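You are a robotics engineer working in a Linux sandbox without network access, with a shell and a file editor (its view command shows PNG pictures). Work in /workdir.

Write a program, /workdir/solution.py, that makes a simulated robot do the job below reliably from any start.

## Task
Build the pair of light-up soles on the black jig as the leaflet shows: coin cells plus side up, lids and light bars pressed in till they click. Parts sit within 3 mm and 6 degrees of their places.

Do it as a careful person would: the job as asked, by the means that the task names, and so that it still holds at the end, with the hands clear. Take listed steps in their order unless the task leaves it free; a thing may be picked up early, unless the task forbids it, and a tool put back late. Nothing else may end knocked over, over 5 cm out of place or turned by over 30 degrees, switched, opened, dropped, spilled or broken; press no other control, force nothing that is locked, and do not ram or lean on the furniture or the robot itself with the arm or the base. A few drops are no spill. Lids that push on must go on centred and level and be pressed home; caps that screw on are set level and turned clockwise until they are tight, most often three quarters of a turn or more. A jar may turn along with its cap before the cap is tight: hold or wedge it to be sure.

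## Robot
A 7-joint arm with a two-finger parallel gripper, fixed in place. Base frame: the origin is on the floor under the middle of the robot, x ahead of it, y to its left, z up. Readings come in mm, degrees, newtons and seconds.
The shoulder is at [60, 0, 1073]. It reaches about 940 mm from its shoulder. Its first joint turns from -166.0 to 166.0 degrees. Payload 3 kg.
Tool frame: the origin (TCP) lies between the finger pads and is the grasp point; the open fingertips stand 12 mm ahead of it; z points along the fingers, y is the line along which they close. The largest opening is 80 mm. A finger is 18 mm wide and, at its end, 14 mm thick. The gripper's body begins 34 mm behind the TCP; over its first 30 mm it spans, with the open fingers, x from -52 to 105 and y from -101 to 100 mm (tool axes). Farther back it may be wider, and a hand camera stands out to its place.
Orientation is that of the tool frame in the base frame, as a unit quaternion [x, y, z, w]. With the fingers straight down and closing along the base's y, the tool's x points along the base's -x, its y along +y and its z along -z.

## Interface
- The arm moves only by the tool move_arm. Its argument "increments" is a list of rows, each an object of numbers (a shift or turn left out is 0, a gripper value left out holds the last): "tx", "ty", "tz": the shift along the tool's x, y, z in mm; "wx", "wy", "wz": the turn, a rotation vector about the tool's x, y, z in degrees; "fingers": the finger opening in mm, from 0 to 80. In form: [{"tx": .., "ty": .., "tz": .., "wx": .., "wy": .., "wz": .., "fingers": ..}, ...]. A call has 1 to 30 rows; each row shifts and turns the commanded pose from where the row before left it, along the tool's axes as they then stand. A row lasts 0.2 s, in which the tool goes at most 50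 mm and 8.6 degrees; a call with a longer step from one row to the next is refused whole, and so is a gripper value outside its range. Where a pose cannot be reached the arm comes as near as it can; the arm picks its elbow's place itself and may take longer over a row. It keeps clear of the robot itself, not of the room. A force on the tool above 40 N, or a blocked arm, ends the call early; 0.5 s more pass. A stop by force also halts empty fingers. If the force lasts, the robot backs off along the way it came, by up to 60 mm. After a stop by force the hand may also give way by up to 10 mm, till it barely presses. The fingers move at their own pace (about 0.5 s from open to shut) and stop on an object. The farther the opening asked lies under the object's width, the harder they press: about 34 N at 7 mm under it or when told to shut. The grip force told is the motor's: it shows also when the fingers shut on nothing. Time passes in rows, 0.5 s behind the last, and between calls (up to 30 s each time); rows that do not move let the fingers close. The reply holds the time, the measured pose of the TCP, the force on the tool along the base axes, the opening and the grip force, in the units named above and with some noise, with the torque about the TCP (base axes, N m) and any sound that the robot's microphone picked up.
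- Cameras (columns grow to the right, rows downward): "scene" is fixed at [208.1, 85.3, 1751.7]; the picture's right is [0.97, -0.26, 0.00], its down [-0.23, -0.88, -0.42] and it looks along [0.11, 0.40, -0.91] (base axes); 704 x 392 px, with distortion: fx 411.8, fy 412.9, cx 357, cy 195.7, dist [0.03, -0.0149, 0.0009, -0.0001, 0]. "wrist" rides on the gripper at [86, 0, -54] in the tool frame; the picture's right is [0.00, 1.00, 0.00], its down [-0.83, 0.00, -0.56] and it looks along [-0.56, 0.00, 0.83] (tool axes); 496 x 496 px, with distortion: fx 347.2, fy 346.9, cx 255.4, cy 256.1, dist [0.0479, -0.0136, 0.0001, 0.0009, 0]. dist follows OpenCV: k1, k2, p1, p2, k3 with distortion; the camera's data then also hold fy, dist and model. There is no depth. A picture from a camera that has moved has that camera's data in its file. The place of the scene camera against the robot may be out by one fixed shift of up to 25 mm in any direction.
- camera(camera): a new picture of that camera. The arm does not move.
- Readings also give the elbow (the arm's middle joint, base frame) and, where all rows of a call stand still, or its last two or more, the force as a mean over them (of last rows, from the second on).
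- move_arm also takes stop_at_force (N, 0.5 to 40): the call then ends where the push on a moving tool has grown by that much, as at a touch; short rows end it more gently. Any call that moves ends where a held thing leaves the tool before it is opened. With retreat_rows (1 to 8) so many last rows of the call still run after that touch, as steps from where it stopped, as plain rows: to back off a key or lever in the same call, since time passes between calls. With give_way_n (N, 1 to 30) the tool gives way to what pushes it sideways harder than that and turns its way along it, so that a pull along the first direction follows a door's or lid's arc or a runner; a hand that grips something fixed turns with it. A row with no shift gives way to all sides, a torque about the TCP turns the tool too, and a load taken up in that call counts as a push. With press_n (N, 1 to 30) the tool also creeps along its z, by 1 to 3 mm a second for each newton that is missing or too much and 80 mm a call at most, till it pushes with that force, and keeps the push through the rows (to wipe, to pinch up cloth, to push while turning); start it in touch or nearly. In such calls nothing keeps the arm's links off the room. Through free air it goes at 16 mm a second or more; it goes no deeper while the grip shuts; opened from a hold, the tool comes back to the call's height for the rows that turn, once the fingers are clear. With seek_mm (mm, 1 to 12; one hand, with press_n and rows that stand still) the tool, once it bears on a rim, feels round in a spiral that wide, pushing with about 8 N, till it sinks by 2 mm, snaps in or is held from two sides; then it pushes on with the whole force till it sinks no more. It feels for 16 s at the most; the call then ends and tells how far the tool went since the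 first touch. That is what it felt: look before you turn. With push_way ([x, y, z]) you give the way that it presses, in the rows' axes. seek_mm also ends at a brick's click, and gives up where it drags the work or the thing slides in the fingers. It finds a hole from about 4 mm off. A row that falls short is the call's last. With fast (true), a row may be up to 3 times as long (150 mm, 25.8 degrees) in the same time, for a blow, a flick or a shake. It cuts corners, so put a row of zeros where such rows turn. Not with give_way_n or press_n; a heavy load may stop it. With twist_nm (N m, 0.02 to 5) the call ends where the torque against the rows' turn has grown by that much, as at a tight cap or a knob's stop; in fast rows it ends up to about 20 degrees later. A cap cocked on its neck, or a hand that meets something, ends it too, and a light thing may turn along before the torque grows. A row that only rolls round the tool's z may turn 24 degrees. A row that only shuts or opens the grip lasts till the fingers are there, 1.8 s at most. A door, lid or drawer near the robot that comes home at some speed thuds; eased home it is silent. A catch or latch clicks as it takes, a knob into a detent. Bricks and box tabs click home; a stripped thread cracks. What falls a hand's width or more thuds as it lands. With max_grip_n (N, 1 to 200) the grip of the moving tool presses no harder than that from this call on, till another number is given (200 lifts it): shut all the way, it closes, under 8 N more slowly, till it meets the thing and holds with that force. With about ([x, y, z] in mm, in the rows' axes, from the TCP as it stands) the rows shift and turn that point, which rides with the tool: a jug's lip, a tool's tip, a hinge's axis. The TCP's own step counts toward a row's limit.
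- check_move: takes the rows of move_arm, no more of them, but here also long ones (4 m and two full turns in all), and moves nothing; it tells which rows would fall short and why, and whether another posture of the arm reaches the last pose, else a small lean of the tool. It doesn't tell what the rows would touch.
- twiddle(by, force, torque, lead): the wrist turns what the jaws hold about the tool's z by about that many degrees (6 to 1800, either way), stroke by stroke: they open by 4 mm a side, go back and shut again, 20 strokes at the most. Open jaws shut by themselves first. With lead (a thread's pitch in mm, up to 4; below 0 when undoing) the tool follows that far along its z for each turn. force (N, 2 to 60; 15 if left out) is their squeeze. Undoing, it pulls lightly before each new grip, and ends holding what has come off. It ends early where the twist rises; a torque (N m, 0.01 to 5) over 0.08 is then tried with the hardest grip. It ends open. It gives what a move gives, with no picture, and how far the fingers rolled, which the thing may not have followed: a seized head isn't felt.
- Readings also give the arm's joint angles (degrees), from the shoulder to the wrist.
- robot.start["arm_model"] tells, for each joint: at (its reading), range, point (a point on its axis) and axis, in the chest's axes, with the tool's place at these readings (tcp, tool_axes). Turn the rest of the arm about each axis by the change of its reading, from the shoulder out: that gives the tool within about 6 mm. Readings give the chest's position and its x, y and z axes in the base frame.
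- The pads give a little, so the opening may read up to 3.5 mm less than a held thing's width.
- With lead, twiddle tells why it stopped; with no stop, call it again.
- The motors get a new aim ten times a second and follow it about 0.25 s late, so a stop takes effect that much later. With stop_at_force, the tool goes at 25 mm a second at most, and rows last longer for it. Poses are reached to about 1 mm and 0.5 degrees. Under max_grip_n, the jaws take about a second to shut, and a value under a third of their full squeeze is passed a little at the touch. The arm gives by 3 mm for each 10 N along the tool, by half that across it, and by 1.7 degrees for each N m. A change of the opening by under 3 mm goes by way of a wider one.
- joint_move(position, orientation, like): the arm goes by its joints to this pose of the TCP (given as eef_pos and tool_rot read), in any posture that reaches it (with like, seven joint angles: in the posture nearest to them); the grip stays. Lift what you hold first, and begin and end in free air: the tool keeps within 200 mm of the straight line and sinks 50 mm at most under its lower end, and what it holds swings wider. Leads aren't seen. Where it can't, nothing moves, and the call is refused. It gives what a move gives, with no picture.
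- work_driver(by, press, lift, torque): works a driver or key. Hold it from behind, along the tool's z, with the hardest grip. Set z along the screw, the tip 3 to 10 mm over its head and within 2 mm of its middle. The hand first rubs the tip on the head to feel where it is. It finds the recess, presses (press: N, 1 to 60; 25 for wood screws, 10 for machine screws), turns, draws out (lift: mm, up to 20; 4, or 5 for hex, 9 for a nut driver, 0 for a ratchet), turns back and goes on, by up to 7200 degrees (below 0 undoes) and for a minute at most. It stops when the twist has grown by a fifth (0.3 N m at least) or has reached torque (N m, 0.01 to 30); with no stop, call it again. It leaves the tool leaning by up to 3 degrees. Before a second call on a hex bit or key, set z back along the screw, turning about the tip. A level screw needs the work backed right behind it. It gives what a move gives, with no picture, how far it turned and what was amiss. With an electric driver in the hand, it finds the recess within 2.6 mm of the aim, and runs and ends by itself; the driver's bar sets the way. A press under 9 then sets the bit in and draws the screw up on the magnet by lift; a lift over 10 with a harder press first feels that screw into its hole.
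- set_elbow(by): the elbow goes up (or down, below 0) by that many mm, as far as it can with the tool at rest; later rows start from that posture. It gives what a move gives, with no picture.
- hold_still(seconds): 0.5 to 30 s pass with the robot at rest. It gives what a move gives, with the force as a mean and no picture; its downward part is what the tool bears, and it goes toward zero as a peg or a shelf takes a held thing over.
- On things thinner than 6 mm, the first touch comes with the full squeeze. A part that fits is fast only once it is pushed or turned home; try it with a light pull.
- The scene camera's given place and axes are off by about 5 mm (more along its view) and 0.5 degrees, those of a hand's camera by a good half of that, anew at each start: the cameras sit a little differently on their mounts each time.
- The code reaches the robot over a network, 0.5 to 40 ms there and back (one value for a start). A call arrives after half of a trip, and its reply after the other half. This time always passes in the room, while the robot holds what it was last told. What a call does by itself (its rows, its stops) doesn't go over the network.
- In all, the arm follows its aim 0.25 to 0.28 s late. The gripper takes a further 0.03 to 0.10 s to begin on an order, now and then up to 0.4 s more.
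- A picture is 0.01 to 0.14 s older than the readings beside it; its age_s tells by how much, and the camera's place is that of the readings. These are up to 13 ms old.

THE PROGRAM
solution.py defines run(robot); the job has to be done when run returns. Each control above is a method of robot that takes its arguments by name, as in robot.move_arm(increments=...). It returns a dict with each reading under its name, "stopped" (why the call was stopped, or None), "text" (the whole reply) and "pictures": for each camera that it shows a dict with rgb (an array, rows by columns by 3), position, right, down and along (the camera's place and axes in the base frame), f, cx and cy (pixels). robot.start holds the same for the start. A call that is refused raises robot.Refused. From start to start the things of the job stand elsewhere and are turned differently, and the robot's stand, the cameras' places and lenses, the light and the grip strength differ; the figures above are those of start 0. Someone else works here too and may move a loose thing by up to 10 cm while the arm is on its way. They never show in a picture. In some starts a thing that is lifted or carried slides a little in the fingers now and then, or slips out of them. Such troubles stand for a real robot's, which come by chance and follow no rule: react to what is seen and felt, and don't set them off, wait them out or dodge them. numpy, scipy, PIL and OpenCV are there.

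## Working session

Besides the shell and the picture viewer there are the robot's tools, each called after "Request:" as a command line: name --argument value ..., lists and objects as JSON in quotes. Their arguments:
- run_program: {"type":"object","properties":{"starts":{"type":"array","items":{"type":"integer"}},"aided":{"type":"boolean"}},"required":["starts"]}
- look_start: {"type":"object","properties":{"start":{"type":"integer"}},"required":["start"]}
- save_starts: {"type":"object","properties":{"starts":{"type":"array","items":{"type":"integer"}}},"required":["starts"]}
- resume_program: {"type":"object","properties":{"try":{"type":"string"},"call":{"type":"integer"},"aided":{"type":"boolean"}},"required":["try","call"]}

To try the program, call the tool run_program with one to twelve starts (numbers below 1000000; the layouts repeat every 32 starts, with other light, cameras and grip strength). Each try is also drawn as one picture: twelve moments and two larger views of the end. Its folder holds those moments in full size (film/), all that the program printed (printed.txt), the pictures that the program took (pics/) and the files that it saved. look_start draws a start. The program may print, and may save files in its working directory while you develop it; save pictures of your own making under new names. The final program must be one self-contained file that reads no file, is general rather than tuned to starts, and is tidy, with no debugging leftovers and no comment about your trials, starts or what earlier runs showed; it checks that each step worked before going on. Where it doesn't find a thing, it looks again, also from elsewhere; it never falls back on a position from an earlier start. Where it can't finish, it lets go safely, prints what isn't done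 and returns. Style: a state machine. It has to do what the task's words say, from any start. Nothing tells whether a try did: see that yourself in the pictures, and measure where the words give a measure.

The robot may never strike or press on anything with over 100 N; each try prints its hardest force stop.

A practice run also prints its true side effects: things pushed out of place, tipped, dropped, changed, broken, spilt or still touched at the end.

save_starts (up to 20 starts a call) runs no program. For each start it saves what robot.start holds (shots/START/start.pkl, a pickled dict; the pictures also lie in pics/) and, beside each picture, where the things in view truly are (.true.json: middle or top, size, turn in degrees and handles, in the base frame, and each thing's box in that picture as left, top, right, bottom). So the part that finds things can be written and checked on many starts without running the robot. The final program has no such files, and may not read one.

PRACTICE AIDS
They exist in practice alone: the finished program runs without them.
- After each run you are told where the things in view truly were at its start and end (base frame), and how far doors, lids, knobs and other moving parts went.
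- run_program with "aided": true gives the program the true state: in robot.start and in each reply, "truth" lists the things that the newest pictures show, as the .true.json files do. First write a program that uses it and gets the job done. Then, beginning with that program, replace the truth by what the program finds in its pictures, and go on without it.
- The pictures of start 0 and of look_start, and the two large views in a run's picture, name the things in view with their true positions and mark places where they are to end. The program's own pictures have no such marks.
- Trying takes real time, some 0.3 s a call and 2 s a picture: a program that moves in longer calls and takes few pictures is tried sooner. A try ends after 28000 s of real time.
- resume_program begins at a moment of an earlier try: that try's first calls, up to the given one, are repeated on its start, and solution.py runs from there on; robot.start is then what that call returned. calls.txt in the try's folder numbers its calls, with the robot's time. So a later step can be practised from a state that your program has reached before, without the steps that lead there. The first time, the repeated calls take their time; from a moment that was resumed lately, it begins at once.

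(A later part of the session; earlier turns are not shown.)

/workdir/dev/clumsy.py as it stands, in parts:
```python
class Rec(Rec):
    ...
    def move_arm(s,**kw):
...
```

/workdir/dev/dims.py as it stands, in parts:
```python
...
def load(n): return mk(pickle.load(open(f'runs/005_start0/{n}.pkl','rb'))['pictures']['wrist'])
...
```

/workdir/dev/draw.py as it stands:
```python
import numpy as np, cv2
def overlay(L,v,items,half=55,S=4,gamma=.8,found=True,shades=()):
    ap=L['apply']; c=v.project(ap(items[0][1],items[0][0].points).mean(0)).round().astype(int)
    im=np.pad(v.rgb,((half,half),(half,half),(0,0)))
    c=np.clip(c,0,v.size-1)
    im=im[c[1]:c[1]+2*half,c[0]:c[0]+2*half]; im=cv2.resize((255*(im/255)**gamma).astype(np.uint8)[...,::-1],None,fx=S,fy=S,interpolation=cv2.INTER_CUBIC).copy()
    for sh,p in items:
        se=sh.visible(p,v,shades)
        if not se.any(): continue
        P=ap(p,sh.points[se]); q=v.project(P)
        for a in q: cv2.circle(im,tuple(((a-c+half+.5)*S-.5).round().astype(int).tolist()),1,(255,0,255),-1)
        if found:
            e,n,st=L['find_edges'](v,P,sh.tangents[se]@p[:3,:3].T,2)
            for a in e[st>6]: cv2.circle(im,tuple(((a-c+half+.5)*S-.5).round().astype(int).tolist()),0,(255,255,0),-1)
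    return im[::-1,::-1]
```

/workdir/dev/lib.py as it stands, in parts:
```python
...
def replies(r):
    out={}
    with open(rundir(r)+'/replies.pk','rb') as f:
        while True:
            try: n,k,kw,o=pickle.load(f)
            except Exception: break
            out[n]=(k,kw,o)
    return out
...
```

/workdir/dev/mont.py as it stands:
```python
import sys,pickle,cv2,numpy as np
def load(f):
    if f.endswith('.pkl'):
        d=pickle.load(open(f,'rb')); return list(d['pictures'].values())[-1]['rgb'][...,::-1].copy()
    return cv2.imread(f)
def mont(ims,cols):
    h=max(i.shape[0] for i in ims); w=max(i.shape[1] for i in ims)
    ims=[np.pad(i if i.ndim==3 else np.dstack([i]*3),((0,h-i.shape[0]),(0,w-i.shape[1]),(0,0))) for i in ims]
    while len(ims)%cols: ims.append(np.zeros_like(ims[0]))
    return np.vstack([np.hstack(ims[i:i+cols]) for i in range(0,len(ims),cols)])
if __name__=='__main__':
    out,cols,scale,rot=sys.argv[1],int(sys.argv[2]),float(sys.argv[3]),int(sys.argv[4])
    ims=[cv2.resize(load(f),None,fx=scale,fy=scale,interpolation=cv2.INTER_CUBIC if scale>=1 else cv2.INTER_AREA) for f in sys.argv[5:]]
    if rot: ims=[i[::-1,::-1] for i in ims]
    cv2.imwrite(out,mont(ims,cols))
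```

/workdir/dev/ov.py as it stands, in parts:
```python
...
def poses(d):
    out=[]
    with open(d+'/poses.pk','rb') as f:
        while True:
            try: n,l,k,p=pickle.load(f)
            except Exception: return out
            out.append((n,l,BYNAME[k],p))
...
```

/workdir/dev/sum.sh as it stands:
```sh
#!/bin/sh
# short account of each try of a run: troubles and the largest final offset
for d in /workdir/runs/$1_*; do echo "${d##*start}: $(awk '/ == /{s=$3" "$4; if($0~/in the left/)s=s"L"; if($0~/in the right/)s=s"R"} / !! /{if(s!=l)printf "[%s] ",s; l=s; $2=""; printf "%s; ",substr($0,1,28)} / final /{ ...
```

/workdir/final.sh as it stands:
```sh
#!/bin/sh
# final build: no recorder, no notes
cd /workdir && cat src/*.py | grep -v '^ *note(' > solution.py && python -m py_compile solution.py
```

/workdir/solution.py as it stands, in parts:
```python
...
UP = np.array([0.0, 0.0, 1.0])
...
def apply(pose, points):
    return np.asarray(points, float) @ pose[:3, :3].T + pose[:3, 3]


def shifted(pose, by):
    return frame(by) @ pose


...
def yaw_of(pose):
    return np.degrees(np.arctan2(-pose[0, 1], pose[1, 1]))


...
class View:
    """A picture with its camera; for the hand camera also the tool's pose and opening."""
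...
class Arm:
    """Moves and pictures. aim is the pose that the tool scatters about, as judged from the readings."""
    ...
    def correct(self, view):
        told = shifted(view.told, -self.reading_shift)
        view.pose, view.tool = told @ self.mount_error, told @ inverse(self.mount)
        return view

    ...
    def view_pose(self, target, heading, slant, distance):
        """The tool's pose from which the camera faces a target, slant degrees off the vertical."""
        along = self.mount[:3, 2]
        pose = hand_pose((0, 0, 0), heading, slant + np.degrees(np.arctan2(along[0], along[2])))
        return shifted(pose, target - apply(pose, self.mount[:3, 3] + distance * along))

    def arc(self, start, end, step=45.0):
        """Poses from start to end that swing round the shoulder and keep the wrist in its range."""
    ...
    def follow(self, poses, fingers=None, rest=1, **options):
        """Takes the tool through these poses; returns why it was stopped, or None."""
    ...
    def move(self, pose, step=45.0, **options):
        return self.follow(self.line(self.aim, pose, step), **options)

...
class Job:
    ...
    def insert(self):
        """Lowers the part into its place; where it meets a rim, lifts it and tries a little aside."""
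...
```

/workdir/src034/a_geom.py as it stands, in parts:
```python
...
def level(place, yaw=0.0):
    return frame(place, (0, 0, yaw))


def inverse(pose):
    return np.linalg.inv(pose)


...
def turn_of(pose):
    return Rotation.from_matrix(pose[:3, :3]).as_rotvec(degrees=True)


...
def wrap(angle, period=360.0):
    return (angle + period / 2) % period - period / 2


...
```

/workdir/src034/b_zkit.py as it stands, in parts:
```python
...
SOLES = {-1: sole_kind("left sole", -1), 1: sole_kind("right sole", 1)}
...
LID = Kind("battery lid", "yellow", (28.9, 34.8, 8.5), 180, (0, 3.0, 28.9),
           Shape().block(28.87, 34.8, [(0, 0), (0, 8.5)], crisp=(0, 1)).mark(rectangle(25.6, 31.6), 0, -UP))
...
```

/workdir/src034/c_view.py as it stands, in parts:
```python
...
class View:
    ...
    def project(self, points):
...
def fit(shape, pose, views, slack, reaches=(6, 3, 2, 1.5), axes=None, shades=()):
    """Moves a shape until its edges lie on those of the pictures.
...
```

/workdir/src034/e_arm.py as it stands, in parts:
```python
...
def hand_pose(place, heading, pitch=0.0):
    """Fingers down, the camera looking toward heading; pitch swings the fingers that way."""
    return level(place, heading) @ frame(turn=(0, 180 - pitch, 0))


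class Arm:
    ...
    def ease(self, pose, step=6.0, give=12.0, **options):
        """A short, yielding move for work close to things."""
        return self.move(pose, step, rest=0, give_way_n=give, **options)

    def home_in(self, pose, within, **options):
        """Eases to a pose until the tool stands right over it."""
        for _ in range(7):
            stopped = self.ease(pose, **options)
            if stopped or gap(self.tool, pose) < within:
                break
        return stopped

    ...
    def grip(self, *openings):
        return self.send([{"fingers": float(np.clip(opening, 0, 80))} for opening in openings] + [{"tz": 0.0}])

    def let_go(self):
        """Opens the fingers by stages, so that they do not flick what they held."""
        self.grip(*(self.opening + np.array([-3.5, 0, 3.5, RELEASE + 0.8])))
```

```bash
cd /workdir; sh dev/sum.sh 035; ls runs/034_start169 ; ls runs/034_start169/pics | grep png | tr '\n' ' ' | cut -c1-600; echo; awk '$1>=180 && $1<=330{printf "%s%s ", ($4=="camera"?"C"$1:($4=="move_arm"?sprintf("%.1f",$2-p):$4)), ""; p=$2} {p=$2}' runs/034_start169/calls.txt; echo; sed -n '/== left sole/,/found/p' runs/035_start169/steps.txt | head -8 | cut -c1-140
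```

```text
169: [left sole] 38  the hand met something o; max 0.9
170: [right sole] 84  hop; [battery caseL] 111  set down [183.1 655.4 7; [battery lidR] 260  hop; 264  hop; [blue lightR] 353  it is not where it was; 376  slid blue light bar [0.; [forefoot padR] 421  it slipped from the fin; max 0.9
calls.txt
film
film.png
pics
printed.txt
solution.py
000_scene.png 000_wrist.png 005_wrist.png 007_wrist.png 009_wrist.png 012_wrist.png 014_wrist.png 016_wrist.png 019_wrist.png 021_wrist.png 023_wrist.png 026_wrist.png 028_wrist.png 031_wrist.png 033_wrist.png 035_wrist.png 038_wrist.png 040_wrist.png 043_wrist.png 049_wrist.png 052_wrist.png 055_wrist.png 071_wrist.png 078_wrist.png 084_wrist.png 088_wrist.png 090_wrist.png 098_wrist.png 1002_wrist.png 1005_wrist.png 1007_wrist.png 1019_wrist.png 1025_wrist.png 1030_wrist.png 1033_wrist.png 1035_wrist.png 1043_wrist.png 1049_wrist.png 1051_wrist.png 1066_wrist.png 1068_wrist.png 106_wrist.png

C180 1.2 0.8 0.7 0.7 0.8 0.7 0.7 0.8 1.9 1.2 0.9 C192 1.4 2.2 1.3 1.1 2.1 C198 1.6 1.7 1.2 1.1 C203 1.6 2.2 C206 1.3 C208 1.2 1.0 1.1 1.9 1.2 0.9 C215 1.4 2.0 1.3 1.4 1.1 2.0 C222 2.4 C224 2.6 C226 1.4 C228 2.7 C230 2.8 C232 2.2 C234 1.4 1.8 1.1 1.1 C239 1.0 C241 1.0 0.8 0.7 0.7 0.8 0.9 1.4 0.7 C250 1.0 0.8 0.7 1.0 0.7 1.3 0.7 C258 0.8 0.7 0.8 0.7 1.0 0.7 1.2 1.8 1.1 1.0 C269 1.4 2.1 1.3 1.4 1.1 2.0 C276 2.4 C278 2.6 C280 1.4 C282 2.8 C284 2.8 C286 2.2 C288 1.6 1.8 0.7 1.2 1.1 C294 0.8 C296 1.1 1.0 C299 1.0 C301 1.3 0.7 0.9 1.0 1.2 0.8 C308 1.0 0.7 0.8 0.9 1.0 1.6 0.7 C316 1.0 0.7 0.8 0.7 0.7 1.0 1.4 0.8 C325 1.0 0.7 0.8 0.7 0.8 
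34 == left sole [312.6 597.2 740.2] pitch 0.03 twist -19.94 width 58
36 track left sole 0.95 [-0.1 -0.4] 0.04
38 !! the hand met something on its way down
45 sighting 0.97 [-176.5 -48.2 11.0]
51 sighting 0.93 [-176.5 -47.0 11.0]
51 examined 0.97 [-177.0 -45.9 10.6] 0.18
51 found [-176.9 -46.0 11.0] 0.01
51 == left sole [291.9 549.1 740.6] pitch 0.00 twist -20.76 width 58
```

```bash
cd /workdir && python - <<'E'
import sys; sys.path.insert(0,'/workdir/dev')
from lib import *
import base64,zlib
with open('runs/035_start169/replies.pk','rb') as f: st=pickle.load(f)[3]
st={k:v for k,v in st.items() if k not in('truth','text')}
st['pictures']={'wrist':{k:v for k,v in st['pictures']['wrist'].items() if k!='rgb'}}
blob=base64.b64encode(pickle.dumps((st,pickle.load(open('runs/035_start169/cal.pk','rb')))))
open('dev/probe.py','w').write(f'''
import pickle,base64
def run(robot):
    st,cal=pickle.loads(base64.b64decode({blob!r}))
    class R:
        start=st
        def __getattr__(s,k): return getattr(robot,k)
    arm=Arm(R()); jig,arm.mount,arm.mount_error,arm.reading_shift=cal
    arm.reading=robot.hold_still(seconds=0.5); arm.aim=arm.tool
    target=apply(jig,(-51.5,-58.4,24)); out=[]
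    arm.move(shifted(arm.aim,40*UP),fingers=80)
    for turn,slant,d in ((0,15,135),(-85,58,125),(0,60,125),(90,58,125),(170,58,125)):
        p=arm.view_pose(target,yaw_of(jig)+90+turn,slant,d)
        arm.follow(arm.arc(arm.aim,p)); r=robot.camera(camera="wrist"); v=arm.correct(View(r['pictures']['wrist'],opening=80))
        out.append((r['pictures']['wrist'],v.pose,v.tool,r.get('truth')))
    pickle.dump(out,open('probe.pk','wb'))
''')
E
cat src/*.py dev/probe.py | grep -v '^ *note(' > solution.py
```

```text
(no output)
```

Request:
resume_program --try "034_start169" --call 220 --aided true

```text
start 169: the program ran to its end; ended at 282 s after 12 calls; force stops 0; side effects: none; picture: runs/036_start169/film.png
truly, at the start (base frame, mm): left trainer sole middle [312.0, 597.0, 751.0], turned -42.0 degrees; battery case middle [229.0, 431.0, 748.0], turned 92.0 degrees; coin cell middle [245.0, 700.0, 759.0], turned -43.0 degrees; forefoot pad middle [202.0, 607.0, 746.0], turned 10.0 degrees; right trainer sole middle [583.0, 326.0, 751.0], turned -37.0 degrees; battery case middle [388.0, 260.0, 748.0], turned -25.0 degrees; coin cell middle [681.0, 299.0, 759.0], turned -35.0 degrees; forefoot pad middle [484.0, 228.0, 746.0], turned -105.0 degrees; light bar middle [186.0, 537.0, 746.0], turned 178.0 degrees; light bar middle [148.0, 507.0, 746.0], turned 45.0 degrees; battery lid middle [76.0, 532.0, 744.0], turned 11.0 degrees; light bar middle [441.0, 179.0, 746.0], turned 133.0 degrees; light bar middle [516.0, 119.0, 746.0], turned 65.0 degrees; battery lid middle [265.0, 365.0, 744.0], turned -176.0 degrees; parts board middle [245.0, 700.0, 748.0], turned -43.0 degrees; small top block middle [43.0, 603.0, 757.0], turned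 -42.0 degrees
truly, at the end (base frame, mm): left trainer sole middle [414.0, 493.0, 761.0], turned -45.0 degrees; battery case middle [373.0, 451.0, 767.0], turned 135.0 degrees; right trainer sole middle [486.0, 420.0, 761.0], turned -44.0 degrees; forefoot pad middle [484.0, 228.0, 746.0], turned -105.0 degrees; light bar middle [186.0, 537.0, 746.0], turned 178.0 degrees; light bar middle [148.0, 507.0, 746.0], turned 45.0 degrees; battery lid middle [76.0, 532.0, 744.0], turned 11.0 degrees; light bar middle [441.0, 179.0, 746.0], turned 133.0 degrees; light bar middle [516.0, 119.0, 746.0], turned 65.0 degrees; battery lid middle [373.0, 451.0, 776.0], turned 136.0 degrees; light-up sole leaflet middle [700.0, 570.0, 873.0], turned -46.0 degrees; parts board middle [681.0, 299.0, 748.0], turned -35.0 degrees; small heel part middle [67.0, 739.0, 768.0], turned -47.0 degrees; medium top block middle [-11.0, 660.0, 758.0], turned -47.0 degrees
```

```bash
cd /workdir && cat > /tmp/t11.py <<'E'
import sys; sys.path.insert(0,'/workdir/dev')
from lib import *
P=pickle.load(open(sys.argv[1]+'/probe.pk','rb')); jig=pickle.load(open('runs/035_start169/cal.pk','rb'))[0]
ims=[]; seen=set()
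for pic,pose,tool,T in P:
    v=View(pic,tool,80); v.pose=pose
    for t in (T['things'] if isinstance(T,dict) else T or []):
        m=apply(inverse(jig),t['centre'])
        if np.hypot(m[0]+51,m[1]+30)<40 and t['name'] not in seen: seen.add(t['name']); print({k:x for k,x in t.items() if 'box' not in k},m)
    u=np.clip(v.project(apply(jig,(-51.5,-58.4,24))).astype(int),80,415)
    ims.append(cv2.resize(v.rgb[u[1]-80:u[1]+80,u[0]-80:u[0]+80,::-1][::-1,::-1],None,fx=2.2,fy=2.2,interpolation=cv2.INTER_CUBIC))
cv2.imwrite('pics/a.png',np.hstack(ims))
E
python /tmp/t11.py runs/036_start169
```

```text
{'name': 'left trainer sole', 'centre': [414.0, 493.0, 761.0], 'size': [72.0, 181.0, 22.0], 'yaw': -45.0, 'tilt': 0, 'foot_top_z': [750.0, 772.0]} [-50.92   0.59  10.37]
{'name': 'battery case', 'centre': [373.0, 451.0, 767.0], 'size': [29.0, 35.0, 16.0], 'yaw': 135.0, 'tilt': 0, 'foot_top_z': [759.0, 774.0]} [-50.26 -58.1   16.37]
{'name': 'coin cell', 'centre': [373.0, 451.0, 772.0], 'size': [20.0, 20.0, 3.0], 'yaw': -122.0, 'tilt': 0, 'foot_top_z': [771.0, 774.0]} [-50.26 -58.1   21.37]
{'name': 'battery lid', 'centre': [373.0, 451.0, 776.0], 'size': [29.0, 35.0, 9.0], 'yaw': 136.0, 'tilt': 0, 'foot_top_z': [771.0, 780.0]} [-50.26 -58.1   25.37]
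```

View /workdir/pics/a.png

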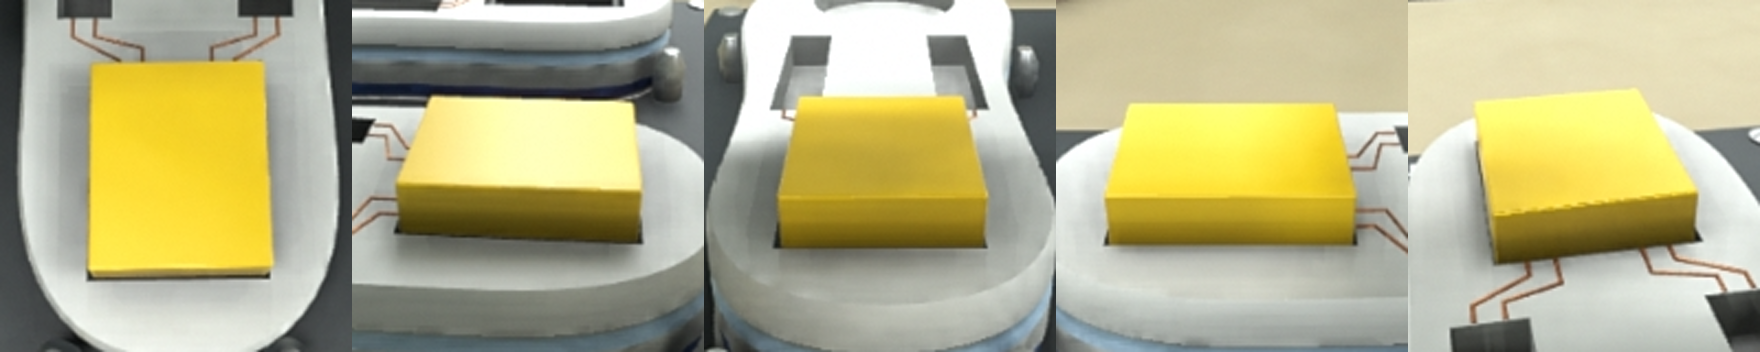

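```bash
cd /workdir && cat > solution.py <<'E'
def run(robot):
    def go(name,rows,**k):
        r=robot.move_arm(increments=rows,**k)
        print(name,r['eef_pos'],r['contact_force'],r.get('heard'),(r['stopped'] or '')[:30]); return r.get('heard')
    still=[{'tz':0.0}]*4
    for name,rows,k in (('12',still,dict(press_n=12)),('25',still,dict(press_n=25)),('25 long',still*3,dict(press_n=25)),('30',still*2,dict(press_n=30)),
        ('12',still,dict(press_n=12)),
        ('tw+',[{'wz':1.5}]*2,dict(press_n=12)),('tw-',[{'wz':-1.5}]*4,dict(press_n=12)),('tw0',[{'wz':1.5}]*2,dict(press_n=12)),
        ('x+',[{'tx':.5}]*2,dict(press_n=12)),('x-',[{'tx':-.5}]*4,dict(press_n=12)),('x0',[{'tx':.5}]*2,dict(press_n=12)),
        ('y+',[{'ty':.5}]*2,dict(press_n=12)),('y-',[{'ty':-.5}]*4,dict(press_n=12)),('y0',[{'ty':.5}]*2,dict(press_n=12))):
        if go(name,rows,**k): break
    go('up',[{'tz':-8.0}]*2)
E
grep -h "pressed.*snap" runs/035_start169/steps.txt
```

```text
245 pressed 12.00 0.19 snap
268 pressed 12.00 0.09 snap
292 pressed 12.00 -0.14 snap
315 pressed 12.00 -0.44 snap
340 pressed 12.00 0.02 snap
368 pressed 12.00 -0.21 snap
```

Request:
resume_program --try "034_start169" --call 217

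```text
start 169: the program ran to its end; ended at 282 s after 15 calls; force stops 0; side effects: none; picture: runs/037_start169/film.png
truly, at the start (base frame, mm): left trainer sole middle [312.0, 597.0, 751.0], turned -42.0 degrees; battery case middle [229.0, 431.0, 748.0], turned 92.0 degrees; coin cell middle [245.0, 700.0, 759.0], turned -43.0 degrees; forefoot pad middle [202.0, 607.0, 746.0], turned 10.0 degrees; right trainer sole middle [583.0, 326.0, 751.0], turned -37.0 degrees; battery case middle [388.0, 260.0, 748.0], turned -25.0 degrees; coin cell middle [681.0, 299.0, 759.0], turned -35.0 degrees; forefoot pad middle [484.0, 228.0, 746.0], turned -105.0 degrees; light bar middle [186.0, 537.0, 746.0], turned 178.0 degrees; light bar middle [148.0, 507.0, 746.0], turned 45.0 degrees; battery lid middle [76.0, 532.0, 744.0], turned 11.0 degrees; light bar middle [441.0, 179.0, 746.0], turned 133.0 degrees; light bar middle [516.0, 119.0, 746.0], turned 65.0 degrees; battery lid middle [265.0, 365.0, 744.0], turned -176.0 degrees; parts board middle [245.0, 700.0, 748.0], turned -43.0 degrees; small top block middle [43.0, 603.0, 757.0], turned -42.0 degrees
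truly, at the end (base frame, mm): left trainer sole middle [414.0, 494.0, 761.0], turned -44.0 degrees; battery case middle [373.0, 452.0, 767.0], turned 135.0 degrees; forefoot pad middle [202.0, 607.0, 746.0], turned 10.0 degrees; right trainer sole middle [486.0, 420.0, 761.0], turned -44.0 degrees; battery case middle [446.0, 378.0, 767.0], turned -44.0 degrees; coin cell middle [446.0, 378.0, 772.0], turned -40.0 degrees; forefoot pad middle [484.0, 228.0, 746.0], turned -105.0 degrees; light bar middle [186.0, 537.0, 746.0], turned 178.0 degrees; light bar middle [148.0, 507.0, 746.0], turned 45.0 degrees; battery lid middle [76.0, 532.0, 744.0], turned 11.0 degrees; light bar middle [441.0, 179.0, 746.0], turned 133.0 degrees; light bar middle [516.0, 119.0, 746.0], turned 65.0 degrees; battery lid middle [374.0, 452.0, 776.0], turned 135.0 degrees; parts board middle [245.0, 700.0, 748.0], turned -43.0 degrees; light-up sole leaflet middle [700.0, 570.0, 873.0], turned -46.0 degrees; large top block middle [113.0, 673.0, 759.0], turned -43.0 degrees
12 [372.8, 451.1, 792.0] [-2.3, -3.9, 11.8] None 
25 [372.9, 451.3, 791.9] [-6.3, -7.4, 24.9] None 
25 long [373.0, 451.8, 791.9] [-3.9, -5.6, 25.9] None 
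30 [373.0, 452.1, 791.8] [-5.2, -5.9, 29.0] None 
12 [372.9, 452.0, 792.1] [0.4, -0.9, 10.3] None 
tw+ [372.8, 452.0, 792.1] [-0.5, -1.9, 13.1] None 
tw- [372.9, 452.0, 792.1] [-0.3, -2.2, 11.9] None 
tw0 [373.0, 452.2, 792.2] [0.4, -1.0, 11.1] None 
x+ [373.1, 452.0, 792.1] [-0.6, 0.9, 11.8] None 
x- [373.4, 452.1, 792.1] [-3.2, -0.8, 13.2] None 
x0 [373.3, 452.0, 792.1] [-0.2, -0.9, 10.1] None 
y+ [373.3, 452.0, 792.1] [-1.4, -1.4, 13.0] None 
y- [373.4, 451.9, 792.1] [-2.3, 0.0, 12.5] None 
y0 [373.5, 451.9, 792.1] [-1.3, -0.7, 11.7] None 
up [373.3, 451.4, 803.7] [0.3, -0.2, 0.2] None
```

```bash
cd /workdir; cat > /tmp/t12.py <<'E'
import sys; sys.path.insert(0,'/workdir/dev')
from lib import *
P=pickle.load(open('runs/036_start169/probe.pk','rb')); jig,mount,merr,rs=pickle.load(open('runs/035_start169/cal.pk','rb'))
vs=[]
for pic,pose,tool,T in P:
    v=View(pic,tool,80); v.pose=pose; vs.append(v)
lid,s=fit(LID.shape,jig@level((-50.5,-58,21.5)),vs,(2,2,2,3,3,3),(4,3,2,1.5))
sole,s2=fit(SOLES[-1].shape,jig@level((-51,0.5,0)),vs,(2,2,.5,.1,.1,3),(4,3,2,1.5),shades=[(lid,LID.low-1,LID.high+1)])
m=inverse(sole)@lid; print(s,s2,m[:3,3],turn_of(m),(inverse(jig)@sole)[:3,3],turn_of(inverse(jig)@sole))
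# lid offsets (sole frame) at the check before pressing, in runs where it snapped
for d in sorted(glob.glob('runs/03[235]_*')):
    last={}; out=[]
    with open(d+'/poses.pk','rb') as f:
        while True:
            try: n,w,k,p=pickle.load(f)
            except Exception: break
            if w!='track': continue
            if 'sole' in k: so=p; sn=n; side=k
            elif k in('battery lid','battery case') and sn==n and len(out)<4:
                m=inverse(so)@p; out.append('%s %4.1f %4.1f %4.1f'%(k[8],m[0,3],m[1,3]+58.5,wrap(yaw_of(m),180)))
    print(d[-3:],' | '.join(out))
E
python /tmp/t12.py
```

```text
0.8094660194174758 0.853244390539721 [  0.12 -58.77  21.49] [0.18 0.08 0.06] [-51.16   0.53  -0.31] [-0.07  0.03  0.45]
152 c  0.2  0.6 -0.0 | c  0.1 -0.1  0.0 | l -0.3  0.6 -0.2 | l  0.1 -0.3 -0.4
153 c  0.3 -0.2 -0.0 | c  0.7  0.8 -0.0 | l  0.0 -0.0 -0.7 | l  0.5  0.9 -0.5
154 c  0.5 -0.4  0.0 | c -0.1  0.4  0.0 | l -0.2 -0.2  0.2 | l  0.0 -0.0 -0.6
155 c -0.0  0.1 -0.0 | c  0.5  0.4  0.0 | l -0.1  0.1 -0.4 | l -0.6 -0.1 -0.3
156 c -0.0  0.4 -0.0 | c  0.3 -0.2  0.0 | l  0.1  0.1  0.1 | l  0.0 -0.2 -0.6
157 c -0.0  0.3 -0.0 | c -0.5  0.3 -0.0 | l  0.3  1.5 -0.3 | l -0.1  0.0 -0.2
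158 c  0.2 -0.1 -0.0 | c -0.0 -0.0 -0.0 | l -0.1  1.4 -0.1 | l  0.0  1.1  0.1
159 c -0.7 -0.5 -0.0 | c  0.1 -0.0 -0.0 | l  0.0 -0.5 -0.2 | l -0.0  0.7  0.4
160 c -0.0  0.1 -0.0 | c -0.5  0.8 -0.0 | l  0.2  1.1  0.4 | l  0.0  0.5 -0.1
161 c  0.1  0.0 -0.0 | c  0.4 -0.4 -0.0 | l -0.0  1.1 -0.6 | l  0.2  0.2 -0.6
162 c -0.1  0.6 -0.0 | c -0.4 -0.2 -0.0 | l -0.2  0.3  0.1 | l  0.6  0.0 -0.1
163 c  0.2  0.7 -0.0 | c -0.2  0.6 -0.0 | l  0.1 -0.4  0.3 | l -0.1 -0.1  0.0
164 c  0.4  0.3 -0.0 | c  0.5 -0.0 -0.0 | l  0.0  1.2  0.6 | l  0.1  0.2  0.0
165 c  0.0 -0.1  0.0 | c  0.2 -0.2 -0.0 | l  0.2 -0.4 -0.2 | l  0.0  1.1 -0.7
166 c  0.1  0.2 -0.0 | c -0.2  0.4  0.0 | l  0.1  0.5 -0.2 | l  0.2  0.2  0.1
167 c -0.3 -0.5 -0.0 | c -0.5  0.1  0.0 | l  0.3 -0.3  0.6 | l  0.1  0.5  0.4
169 c -0.5 -0.1 -0.0 | c -0.1  0.3  0.0 | l  0.3  0.5 -0.0 | l -0.1  0.5  0.0
170 c -0.6  0.1  0.0 | c  0.7  0.0 -0.0 | l -0.2  0.6 -0.1 | l -0.1  0.7  1.1
```

```bash
cd /workdir && python - <<'E'
s=open('dev/probe.py').read()
s=s.replace('''    arm.move(shifted(arm.aim,40*UP),fingers=80)
''','''    arm.grip(40); lid=jig@level((-51.16,.53,-.31),.45)@level((.12,-58.77,21.5))
    t=min((lid@hand_pose((0,0,15),h) for h in (0,90,180,270)),key=lambda p:np.linalg.norm(turn_of(inverse(p)@arm.aim)))
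    print(arm.home_in(shifted(t,8*UP),.4,step=4,stop_at_force=4.0),arm.ease(t,step=2,stop_at_force=4.0)); arm.grip(0); print(arm.opening,arm.heard)
    for z in (1,2,3,5,8): arm.ease(shifted(t,z*UP)); print(z,arm.reading['contact_force'],arm.heard)
    arm.ease(shifted(t,30*UP)); p=shifted(t,jig[:3,:3]@(-110,-40,30)); arm.move(p); arm.ease(shifted(p,-70*UP),step=3,stop_at_force=3.0); arm.let_go(); arm.move(shifted(p,40*UP),fingers=80)
''').replace('(0,15,135),(-85,58,125),(0,60,125),(90,58,125),(170,58,125)','(0,2,135),(-85,25,125),(0,30,125),(90,25,125),(150,25,125)')
open('/tmp/probe2.py','w').write(s)
E
cat src/*.py /tmp/probe2.py | grep -v '^ *note(' > solution.py
```

```text
(no output)
```

Request:
resume_program --try "034_start169" --call 220 --aided true

```text
start 169: the program ran to its end; ended at 300 s after 25 calls; force stops 0; side effects: none; picture: runs/038_start169/film.png
truly, at the start (base frame, mm): left trainer sole middle [312.0, 597.0, 751.0], turned -42.0 degrees; battery case middle [229.0, 431.0, 748.0], turned 92.0 degrees; coin cell middle [245.0, 700.0, 759.0], turned -43.0 degrees; forefoot pad middle [202.0, 607.0, 746.0], turned 10.0 degrees; right trainer sole middle [583.0, 326.0, 751.0], turned -37.0 degrees; battery case middle [388.0, 260.0, 748.0], turned -25.0 degrees; coin cell middle [681.0, 299.0, 759.0], turned -35.0 degrees; forefoot pad middle [484.0, 228.0, 746.0], turned -105.0 degrees; light bar middle [186.0, 537.0, 746.0], turned 178.0 degrees; light bar middle [148.0, 507.0, 746.0], turned 45.0 degrees; battery lid middle [76.0, 532.0, 744.0], turned 11.0 degrees; light bar middle [441.0, 179.0, 746.0], turned 133.0 degrees; light bar middle [516.0, 119.0, 746.0], turned 65.0 degrees; battery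 lid middle [265.0, 365.0, 744.0], turned -176.0 degrees; parts board middle [245.0, 700.0, 748.0], turned -43.0 degrees; small top block middle [43.0, 603.0, 757.0], turned -42.0 degrees
truly, at the end (base frame, mm): left trainer sole middle [414.0, 493.0, 761.0], turned -45.0 degrees; battery case middle [267.0, 500.0, 748.0], turned 135.0 degrees; forefoot pad middle [202.0, 607.0, 746.0], turned 10.0 degrees; right trainer sole middle [486.0, 420.0, 761.0], turned -44.0 degrees; battery case middle [446.0, 378.0, 767.0], turned -44.0 degrees; coin cell middle [446.0, 378.0, 772.0], turned -40.0 degrees; forefoot pad middle [484.0, 228.0, 746.0], turned -105.0 degrees; light bar middle [186.0, 537.0, 746.0], turned 178.0 degrees; light bar middle [148.0, 507.0, 746.0], turned 45.0 degrees; battery lid middle [76.0, 532.0, 744.0], turned 11.0 degrees; light bar middle [441.0, 179.0, 746.0], turned 133.0 degrees; light bar middle [516.0, 119.0, 746.0], turned 65.0 degrees; battery lid middle [267.0, 500.0, 757.0], turned 136.0 degrees; small top block middle [43.0, 603.0, 757.0], turned -42.0 degrees; light-up sole leaflet middle [700.0, 570.0, 873.0], turned -46.0 degrees; parts board middle [681.0, 299.0, 748.0], turned -35.0 degrees
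None None
28.3 
1 [0.4, 1.1, -0.2] 
2 [0.2, -0.3, 0.1] 
3 [-1.4, 0.5, -0.3] 
5 [-0.1, -0.1, 0.1] 
8 [-0.5, -0.8, 0.3]
```

```bash
cd /workdir && python /tmp/t11.py runs/038_start169
```

```text
{'name': 'left trainer sole', 'centre': [414.0, 493.0, 761.0], 'size': [72.0, 181.0, 22.0], 'yaw': -45.0, 'tilt': 0, 'foot_top_z': [750.0, 772.0]} [-50.92   0.59  10.37]
```

View /workdir/pics/a.png

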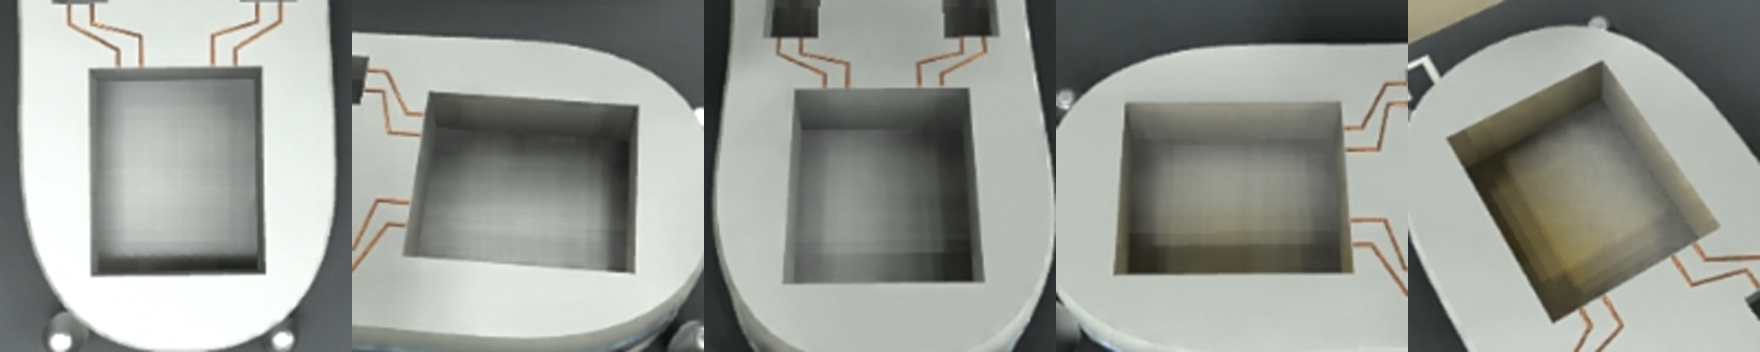

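```bash
cd /workdir; python - <<'E'
s=open('dev/probe.py').read()
s=s[:s.index('    arm.move(shifted(arm.aim,40')]+'''    lid=jig@level((-51.16,.53,-.31),.45)@level((.12,-58.77,21.5))
    t=min((lid@hand_pose((0,0,8.5+12),h) for h in (0,90,180,270)),key=lambda p:np.linalg.norm(turn_of(inverse(p)@arm.aim)))
    for x,y in ((0,20),(0,-20),(22,0),(-22,0),(0,0)):
        p=shifted(t,lid[:3,:3]@(x,y,0))
        arm.ease(shifted(p,6*UP)); arm.ease(shifted(p,-3*UP),step=1.5,stop_at_force=3.0)
        for f in (12.0,25.0):
            arm.follow([arm.aim]*4,rest=0,press_n=f); print(x,y,f,round(arm.tool[2,3]-t[2,3],2),arm.heard)
        arm.ease(shifted(p,6*UP))
        if arm.heard: return
    arm.grip(40); t=shifted(t,-5.5*UP); arm.home_in(t,.4,step=2,stop_at_force=4.0); arm.grip(0)
    for f in (5.0,10.0,20.0):
        arm.follow([arm.aim]*4,rest=0,press_n=f); print('gripped',f,round(arm.tool[2,3]-t[2,3],2),arm.heard)
    arm.let_go(); arm.ease(shifted(t,30*UP))
'''
open('/tmp/probe2.py','w').write(s)
E
cat src/*.py /tmp/probe2.py | grep -v '^ *note(' > solution.py
```

```text
(no output)
```

Request:
resume_program --try "034_start169" --call 220

```text
start 169: the program ran to its end; ended at 314 s after 37 calls; force stops 0; side effects: none; picture: runs/039_start169/film.png
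truly, at the start (base frame, mm): left trainer sole middle [312.0, 597.0, 751.0], turned -42.0 degrees; battery case middle [229.0, 431.0, 748.0], turned 92.0 degrees; coin cell middle [245.0, 700.0, 759.0], turned -43.0 degrees; forefoot pad middle [202.0, 607.0, 746.0], turned 10.0 degrees; right trainer sole middle [583.0, 326.0, 751.0], turned -37.0 degrees; battery case middle [388.0, 260.0, 748.0], turned -25.0 degrees; coin cell middle [681.0, 299.0, 759.0], turned -35.0 degrees; forefoot pad middle [484.0, 228.0, 746.0], turned -105.0 degrees; light bar middle [186.0, 537.0, 746.0], turned 178.0 degrees; light bar middle [148.0, 507.0, 746.0], turned 45.0 degrees; battery lid middle [76.0, 532.0, 744.0], turned 11.0 degrees; light bar middle [441.0, 179.0, 746.0], turned 133.0 degrees; light bar middle [516.0, 119.0, 746.0], turned 65.0 degrees; battery lid middle [265.0, 365.0, 744.0], turned -176.0 degrees; parts board middle [245.0, 700.0, 748.0], turned -43.0 degrees; small top block middle [43.0, 603.0, 757.0], turned -42.0 degrees
truly, at the end (base frame, mm): left trainer sole middle [414.0, 494.0, 761.0], turned -44.0 degrees; battery case middle [374.0, 452.0, 767.0], turned 135.0 degrees; forefoot pad middle [202.0, 607.0, 746.0], turned 10.0 degrees; right trainer sole middle [486.0, 420.0, 761.0], turned -44.0 degrees; battery case middle [446.0, 378.0, 767.0], turned -44.0 degrees; coin cell middle [446.0, 378.0, 772.0], turned -40.0 degrees; forefoot pad middle [484.0, 228.0, 746.0], turned -105.0 degrees; light bar middle [186.0, 537.0, 746.0], turned 178.0 degrees; light bar middle [148.0, 507.0, 746.0], turned 45.0 degrees; battery lid middle [76.0, 532.0, 744.0], turned 11.0 degrees; light bar middle [441.0, 179.0, 746.0], turned 133.0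 degrees; light bar middle [516.0, 119.0, 746.0], turned 65.0 degrees; battery lid middle [374.0, 452.0, 776.0], turned 136.0 degrees; parts board middle [245.0, 700.0, 748.0], turned -43.0 degrees; light-up sole leaflet middle [700.0, 570.0, 873.0], turned -46.0 degrees; large top block middle [113.0, 673.0, 759.0], turned -43.0 degrees
0 20 12.0 -0.42 
0 20 25.0 -0.72 
0 -20 12.0 -0.42 
0 -20 25.0 -0.52 
22 0 12.0 -0.42 
22 0 25.0 -0.72 
-22 0 12.0 -0.12 
-22 0 25.0 -0.52 
0 0 12.0 -0.22 
0 0 25.0 -0.52 
gripped 5.0 -0.92 
gripped 10.0 -1.02 
gripped 20.0 -1.22
```

```bash
cd /workdir; awk '$1>=192 && $1<=830{ if($4=="camera"){printf "C"; if($1>740||$1<216) printf $1} else if($4=="move_arm"){d=$2-p; printf "%s", (d>2.5&&0?"":sprintf("%x",d*5>15?15:d*5))} else printf "E"} {p=$2}' runs/034_start169/calls.txt | sed 's/C[cd]C[cd]C/\n&/g'; echo; cat > solution.py <<'E'
def run(robot):
    print(robot.start['text'][:900])
E
```

```text
C1927b65aC1987865C2037aC2066C208555954C2157a665aCbCdC6CdCeCaC7955C5C54333463C5435363C4343536855C6a665aCbCdC6CeCeCaC88355C4C55C5C634554C5344583C53433564C534343553C5343434473C533333353C5343333563C5483C533583C5334363C53333334383C5453C534346358fa6aCeCeCfC8855C78C6C633353343437955C79665aCbCdC6CeCeCbC6855C5C5445855C7a6669CbCcC6CdCeCbC8855C5C5563C533343353C5353363C5343353C53C53C6564C54343363C5333334453C43C6463C53333344383C533444af96aCdCeCfC8845C7aC5C633333346a55C796668CbCcC7
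CdCdCbC8846C5C533333343333335855C7a6759CbCdC6CdCeCaC8845C5C533333356964C6a6668CbCdC6
CdCdCaC6855C7415C74363434463C752553373C7595433333383C770533347855C780796658C787dC789cC7917C793dC795dC797bC7996855C8044C80653447854C8156b66bC8216845C8268fC8295
```

Request:
resume_program --try "034_start169" --call 211

```text
start 169: the program ran to its end; ended at 255 s after 0 calls; force stops 0; side effects: ls lid r is still touched; picture: runs/040_start169/film.png
truly, at the start (base frame, mm): left trainer sole middle [312.0, 597.0, 751.0], turned -42.0 degrees; battery case middle [229.0, 431.0, 748.0], turned 92.0 degrees; coin cell middle [245.0, 700.0, 759.0], turned -43.0 degrees; forefoot pad middle [202.0, 607.0, 746.0], turned 10.0 degrees; right trainer sole middle [583.0, 326.0, 751.0], turned -37.0 degrees; battery case middle [388.0, 260.0, 748.0], turned -25.0 degrees; coin cell middle [681.0, 299.0, 759.0], turned -35.0 degrees; forefoot pad middle [484.0, 228.0, 746.0], turned -105.0 degrees; light bar middle [186.0, 537.0, 746.0], turned 178.0 degrees; light bar middle [148.0, 507.0, 746.0], turned 45.0 degrees; battery lid middle [76.0, 532.0, 744.0], turned 11.0 degrees; light bar middle [441.0, 179.0, 746.0], turned 133.0 degrees; light bar middle [516.0, 119.0, 746.0], turned 65.0 degrees; battery lid middle [265.0, 365.0, 744.0], turned -176.0 degrees; parts board middle [245.0, 700.0, 748.0], turned -43.0 degrees; small top block middle [43.0, 603.0, 757.0], turned -42.0 degrees
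truly, at the end (base frame, mm): left trainer sole middle [413.0, 493.0, 761.0], turned -45.0 degrees; forefoot pad middle [202.0, 607.0, 746.0], turned 10.0 degrees; right trainer sole middle [486.0, 420.0, 761.0], turned -44.0 degrees; battery case middle [446.0, 378.0, 767.0], turned -44.0 degrees; coin cell middle [446.0, 378.0, 772.0], turned -40.0 degrees; forefoot pad middle [484.0, 228.0, 746.0], turned -105.0 degrees; light bar middle [186.0, 537.0, 746.0], turned 178.0 degrees; light bar middle [148.0, 507.0, 746.0], turned 45.0 degrees; battery lid middle [76.0, 532.0, 744.0], turned 11.0 degrees; light bar middle [441.0, 179.0, 746.0], turned 133.0 degrees; light bar middle [516.0, 119.0, 746.0], turned 65.0 degrees; battery lid middle [372.0, 451.0, 776.0], turned 135.0 degrees; light-up sole leaflet middle [700.0, 570.0, 873.0], turned -46.0 degrees; large top block middle [113.0, 673.0, 759.0], turned -43.0 degrees; parts board middle [681.0, 299.0, 748.0], turned -35.0 degrees; small top block middle [43.0, 603.0, 757.0], turned -42.0 degrees
t: 254.8
eef_pos: [372.4, 451.0, 786.1]
tool_rot: [-0.386, 0.923, -0.001, 0.003]
contact_force: [-0.3, 0.6, 1.6]
moment: [0.03, 0.0, 0.02]
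opening: 28.2
finger_force: 22.0
joint angles: [43.0, 29.9, 11.0, 126.1, -14.0, 24.9, 19.9]
elbow: [216.7, 168.7, 1306.8]
joints allow a turn about the tool's z of: [150.0, -260.0]
chest position: [0.0, 0.2, 1073.0]
chest axes: [[1.0, 0.0, 0.0], [0.0, 1.0, 0.0], [0.0, 0.0, 1.0]]
```

```bash
cd /workdir && sh final.sh && cmp solution.py final034.py && wc solution.py && python dev/lint.py; awk 'length>120' solution.py | wc -l; ls runs | tail -20
```

```text
  2032  12282 100622 solution.py
unused edge_scores row
unused edge_scores row
unused edge_scores row
undefined [] 2032 lines
0
033_start163
033_start164
033_start165
033_start166
033_start167
034_start168
034_start169
034_start170
034_start171
034_start172
034_start173
034_start174
034_start175
035_start169
035_start170
036_start169
037_start169
038_start169
039_start169
040_start169
```

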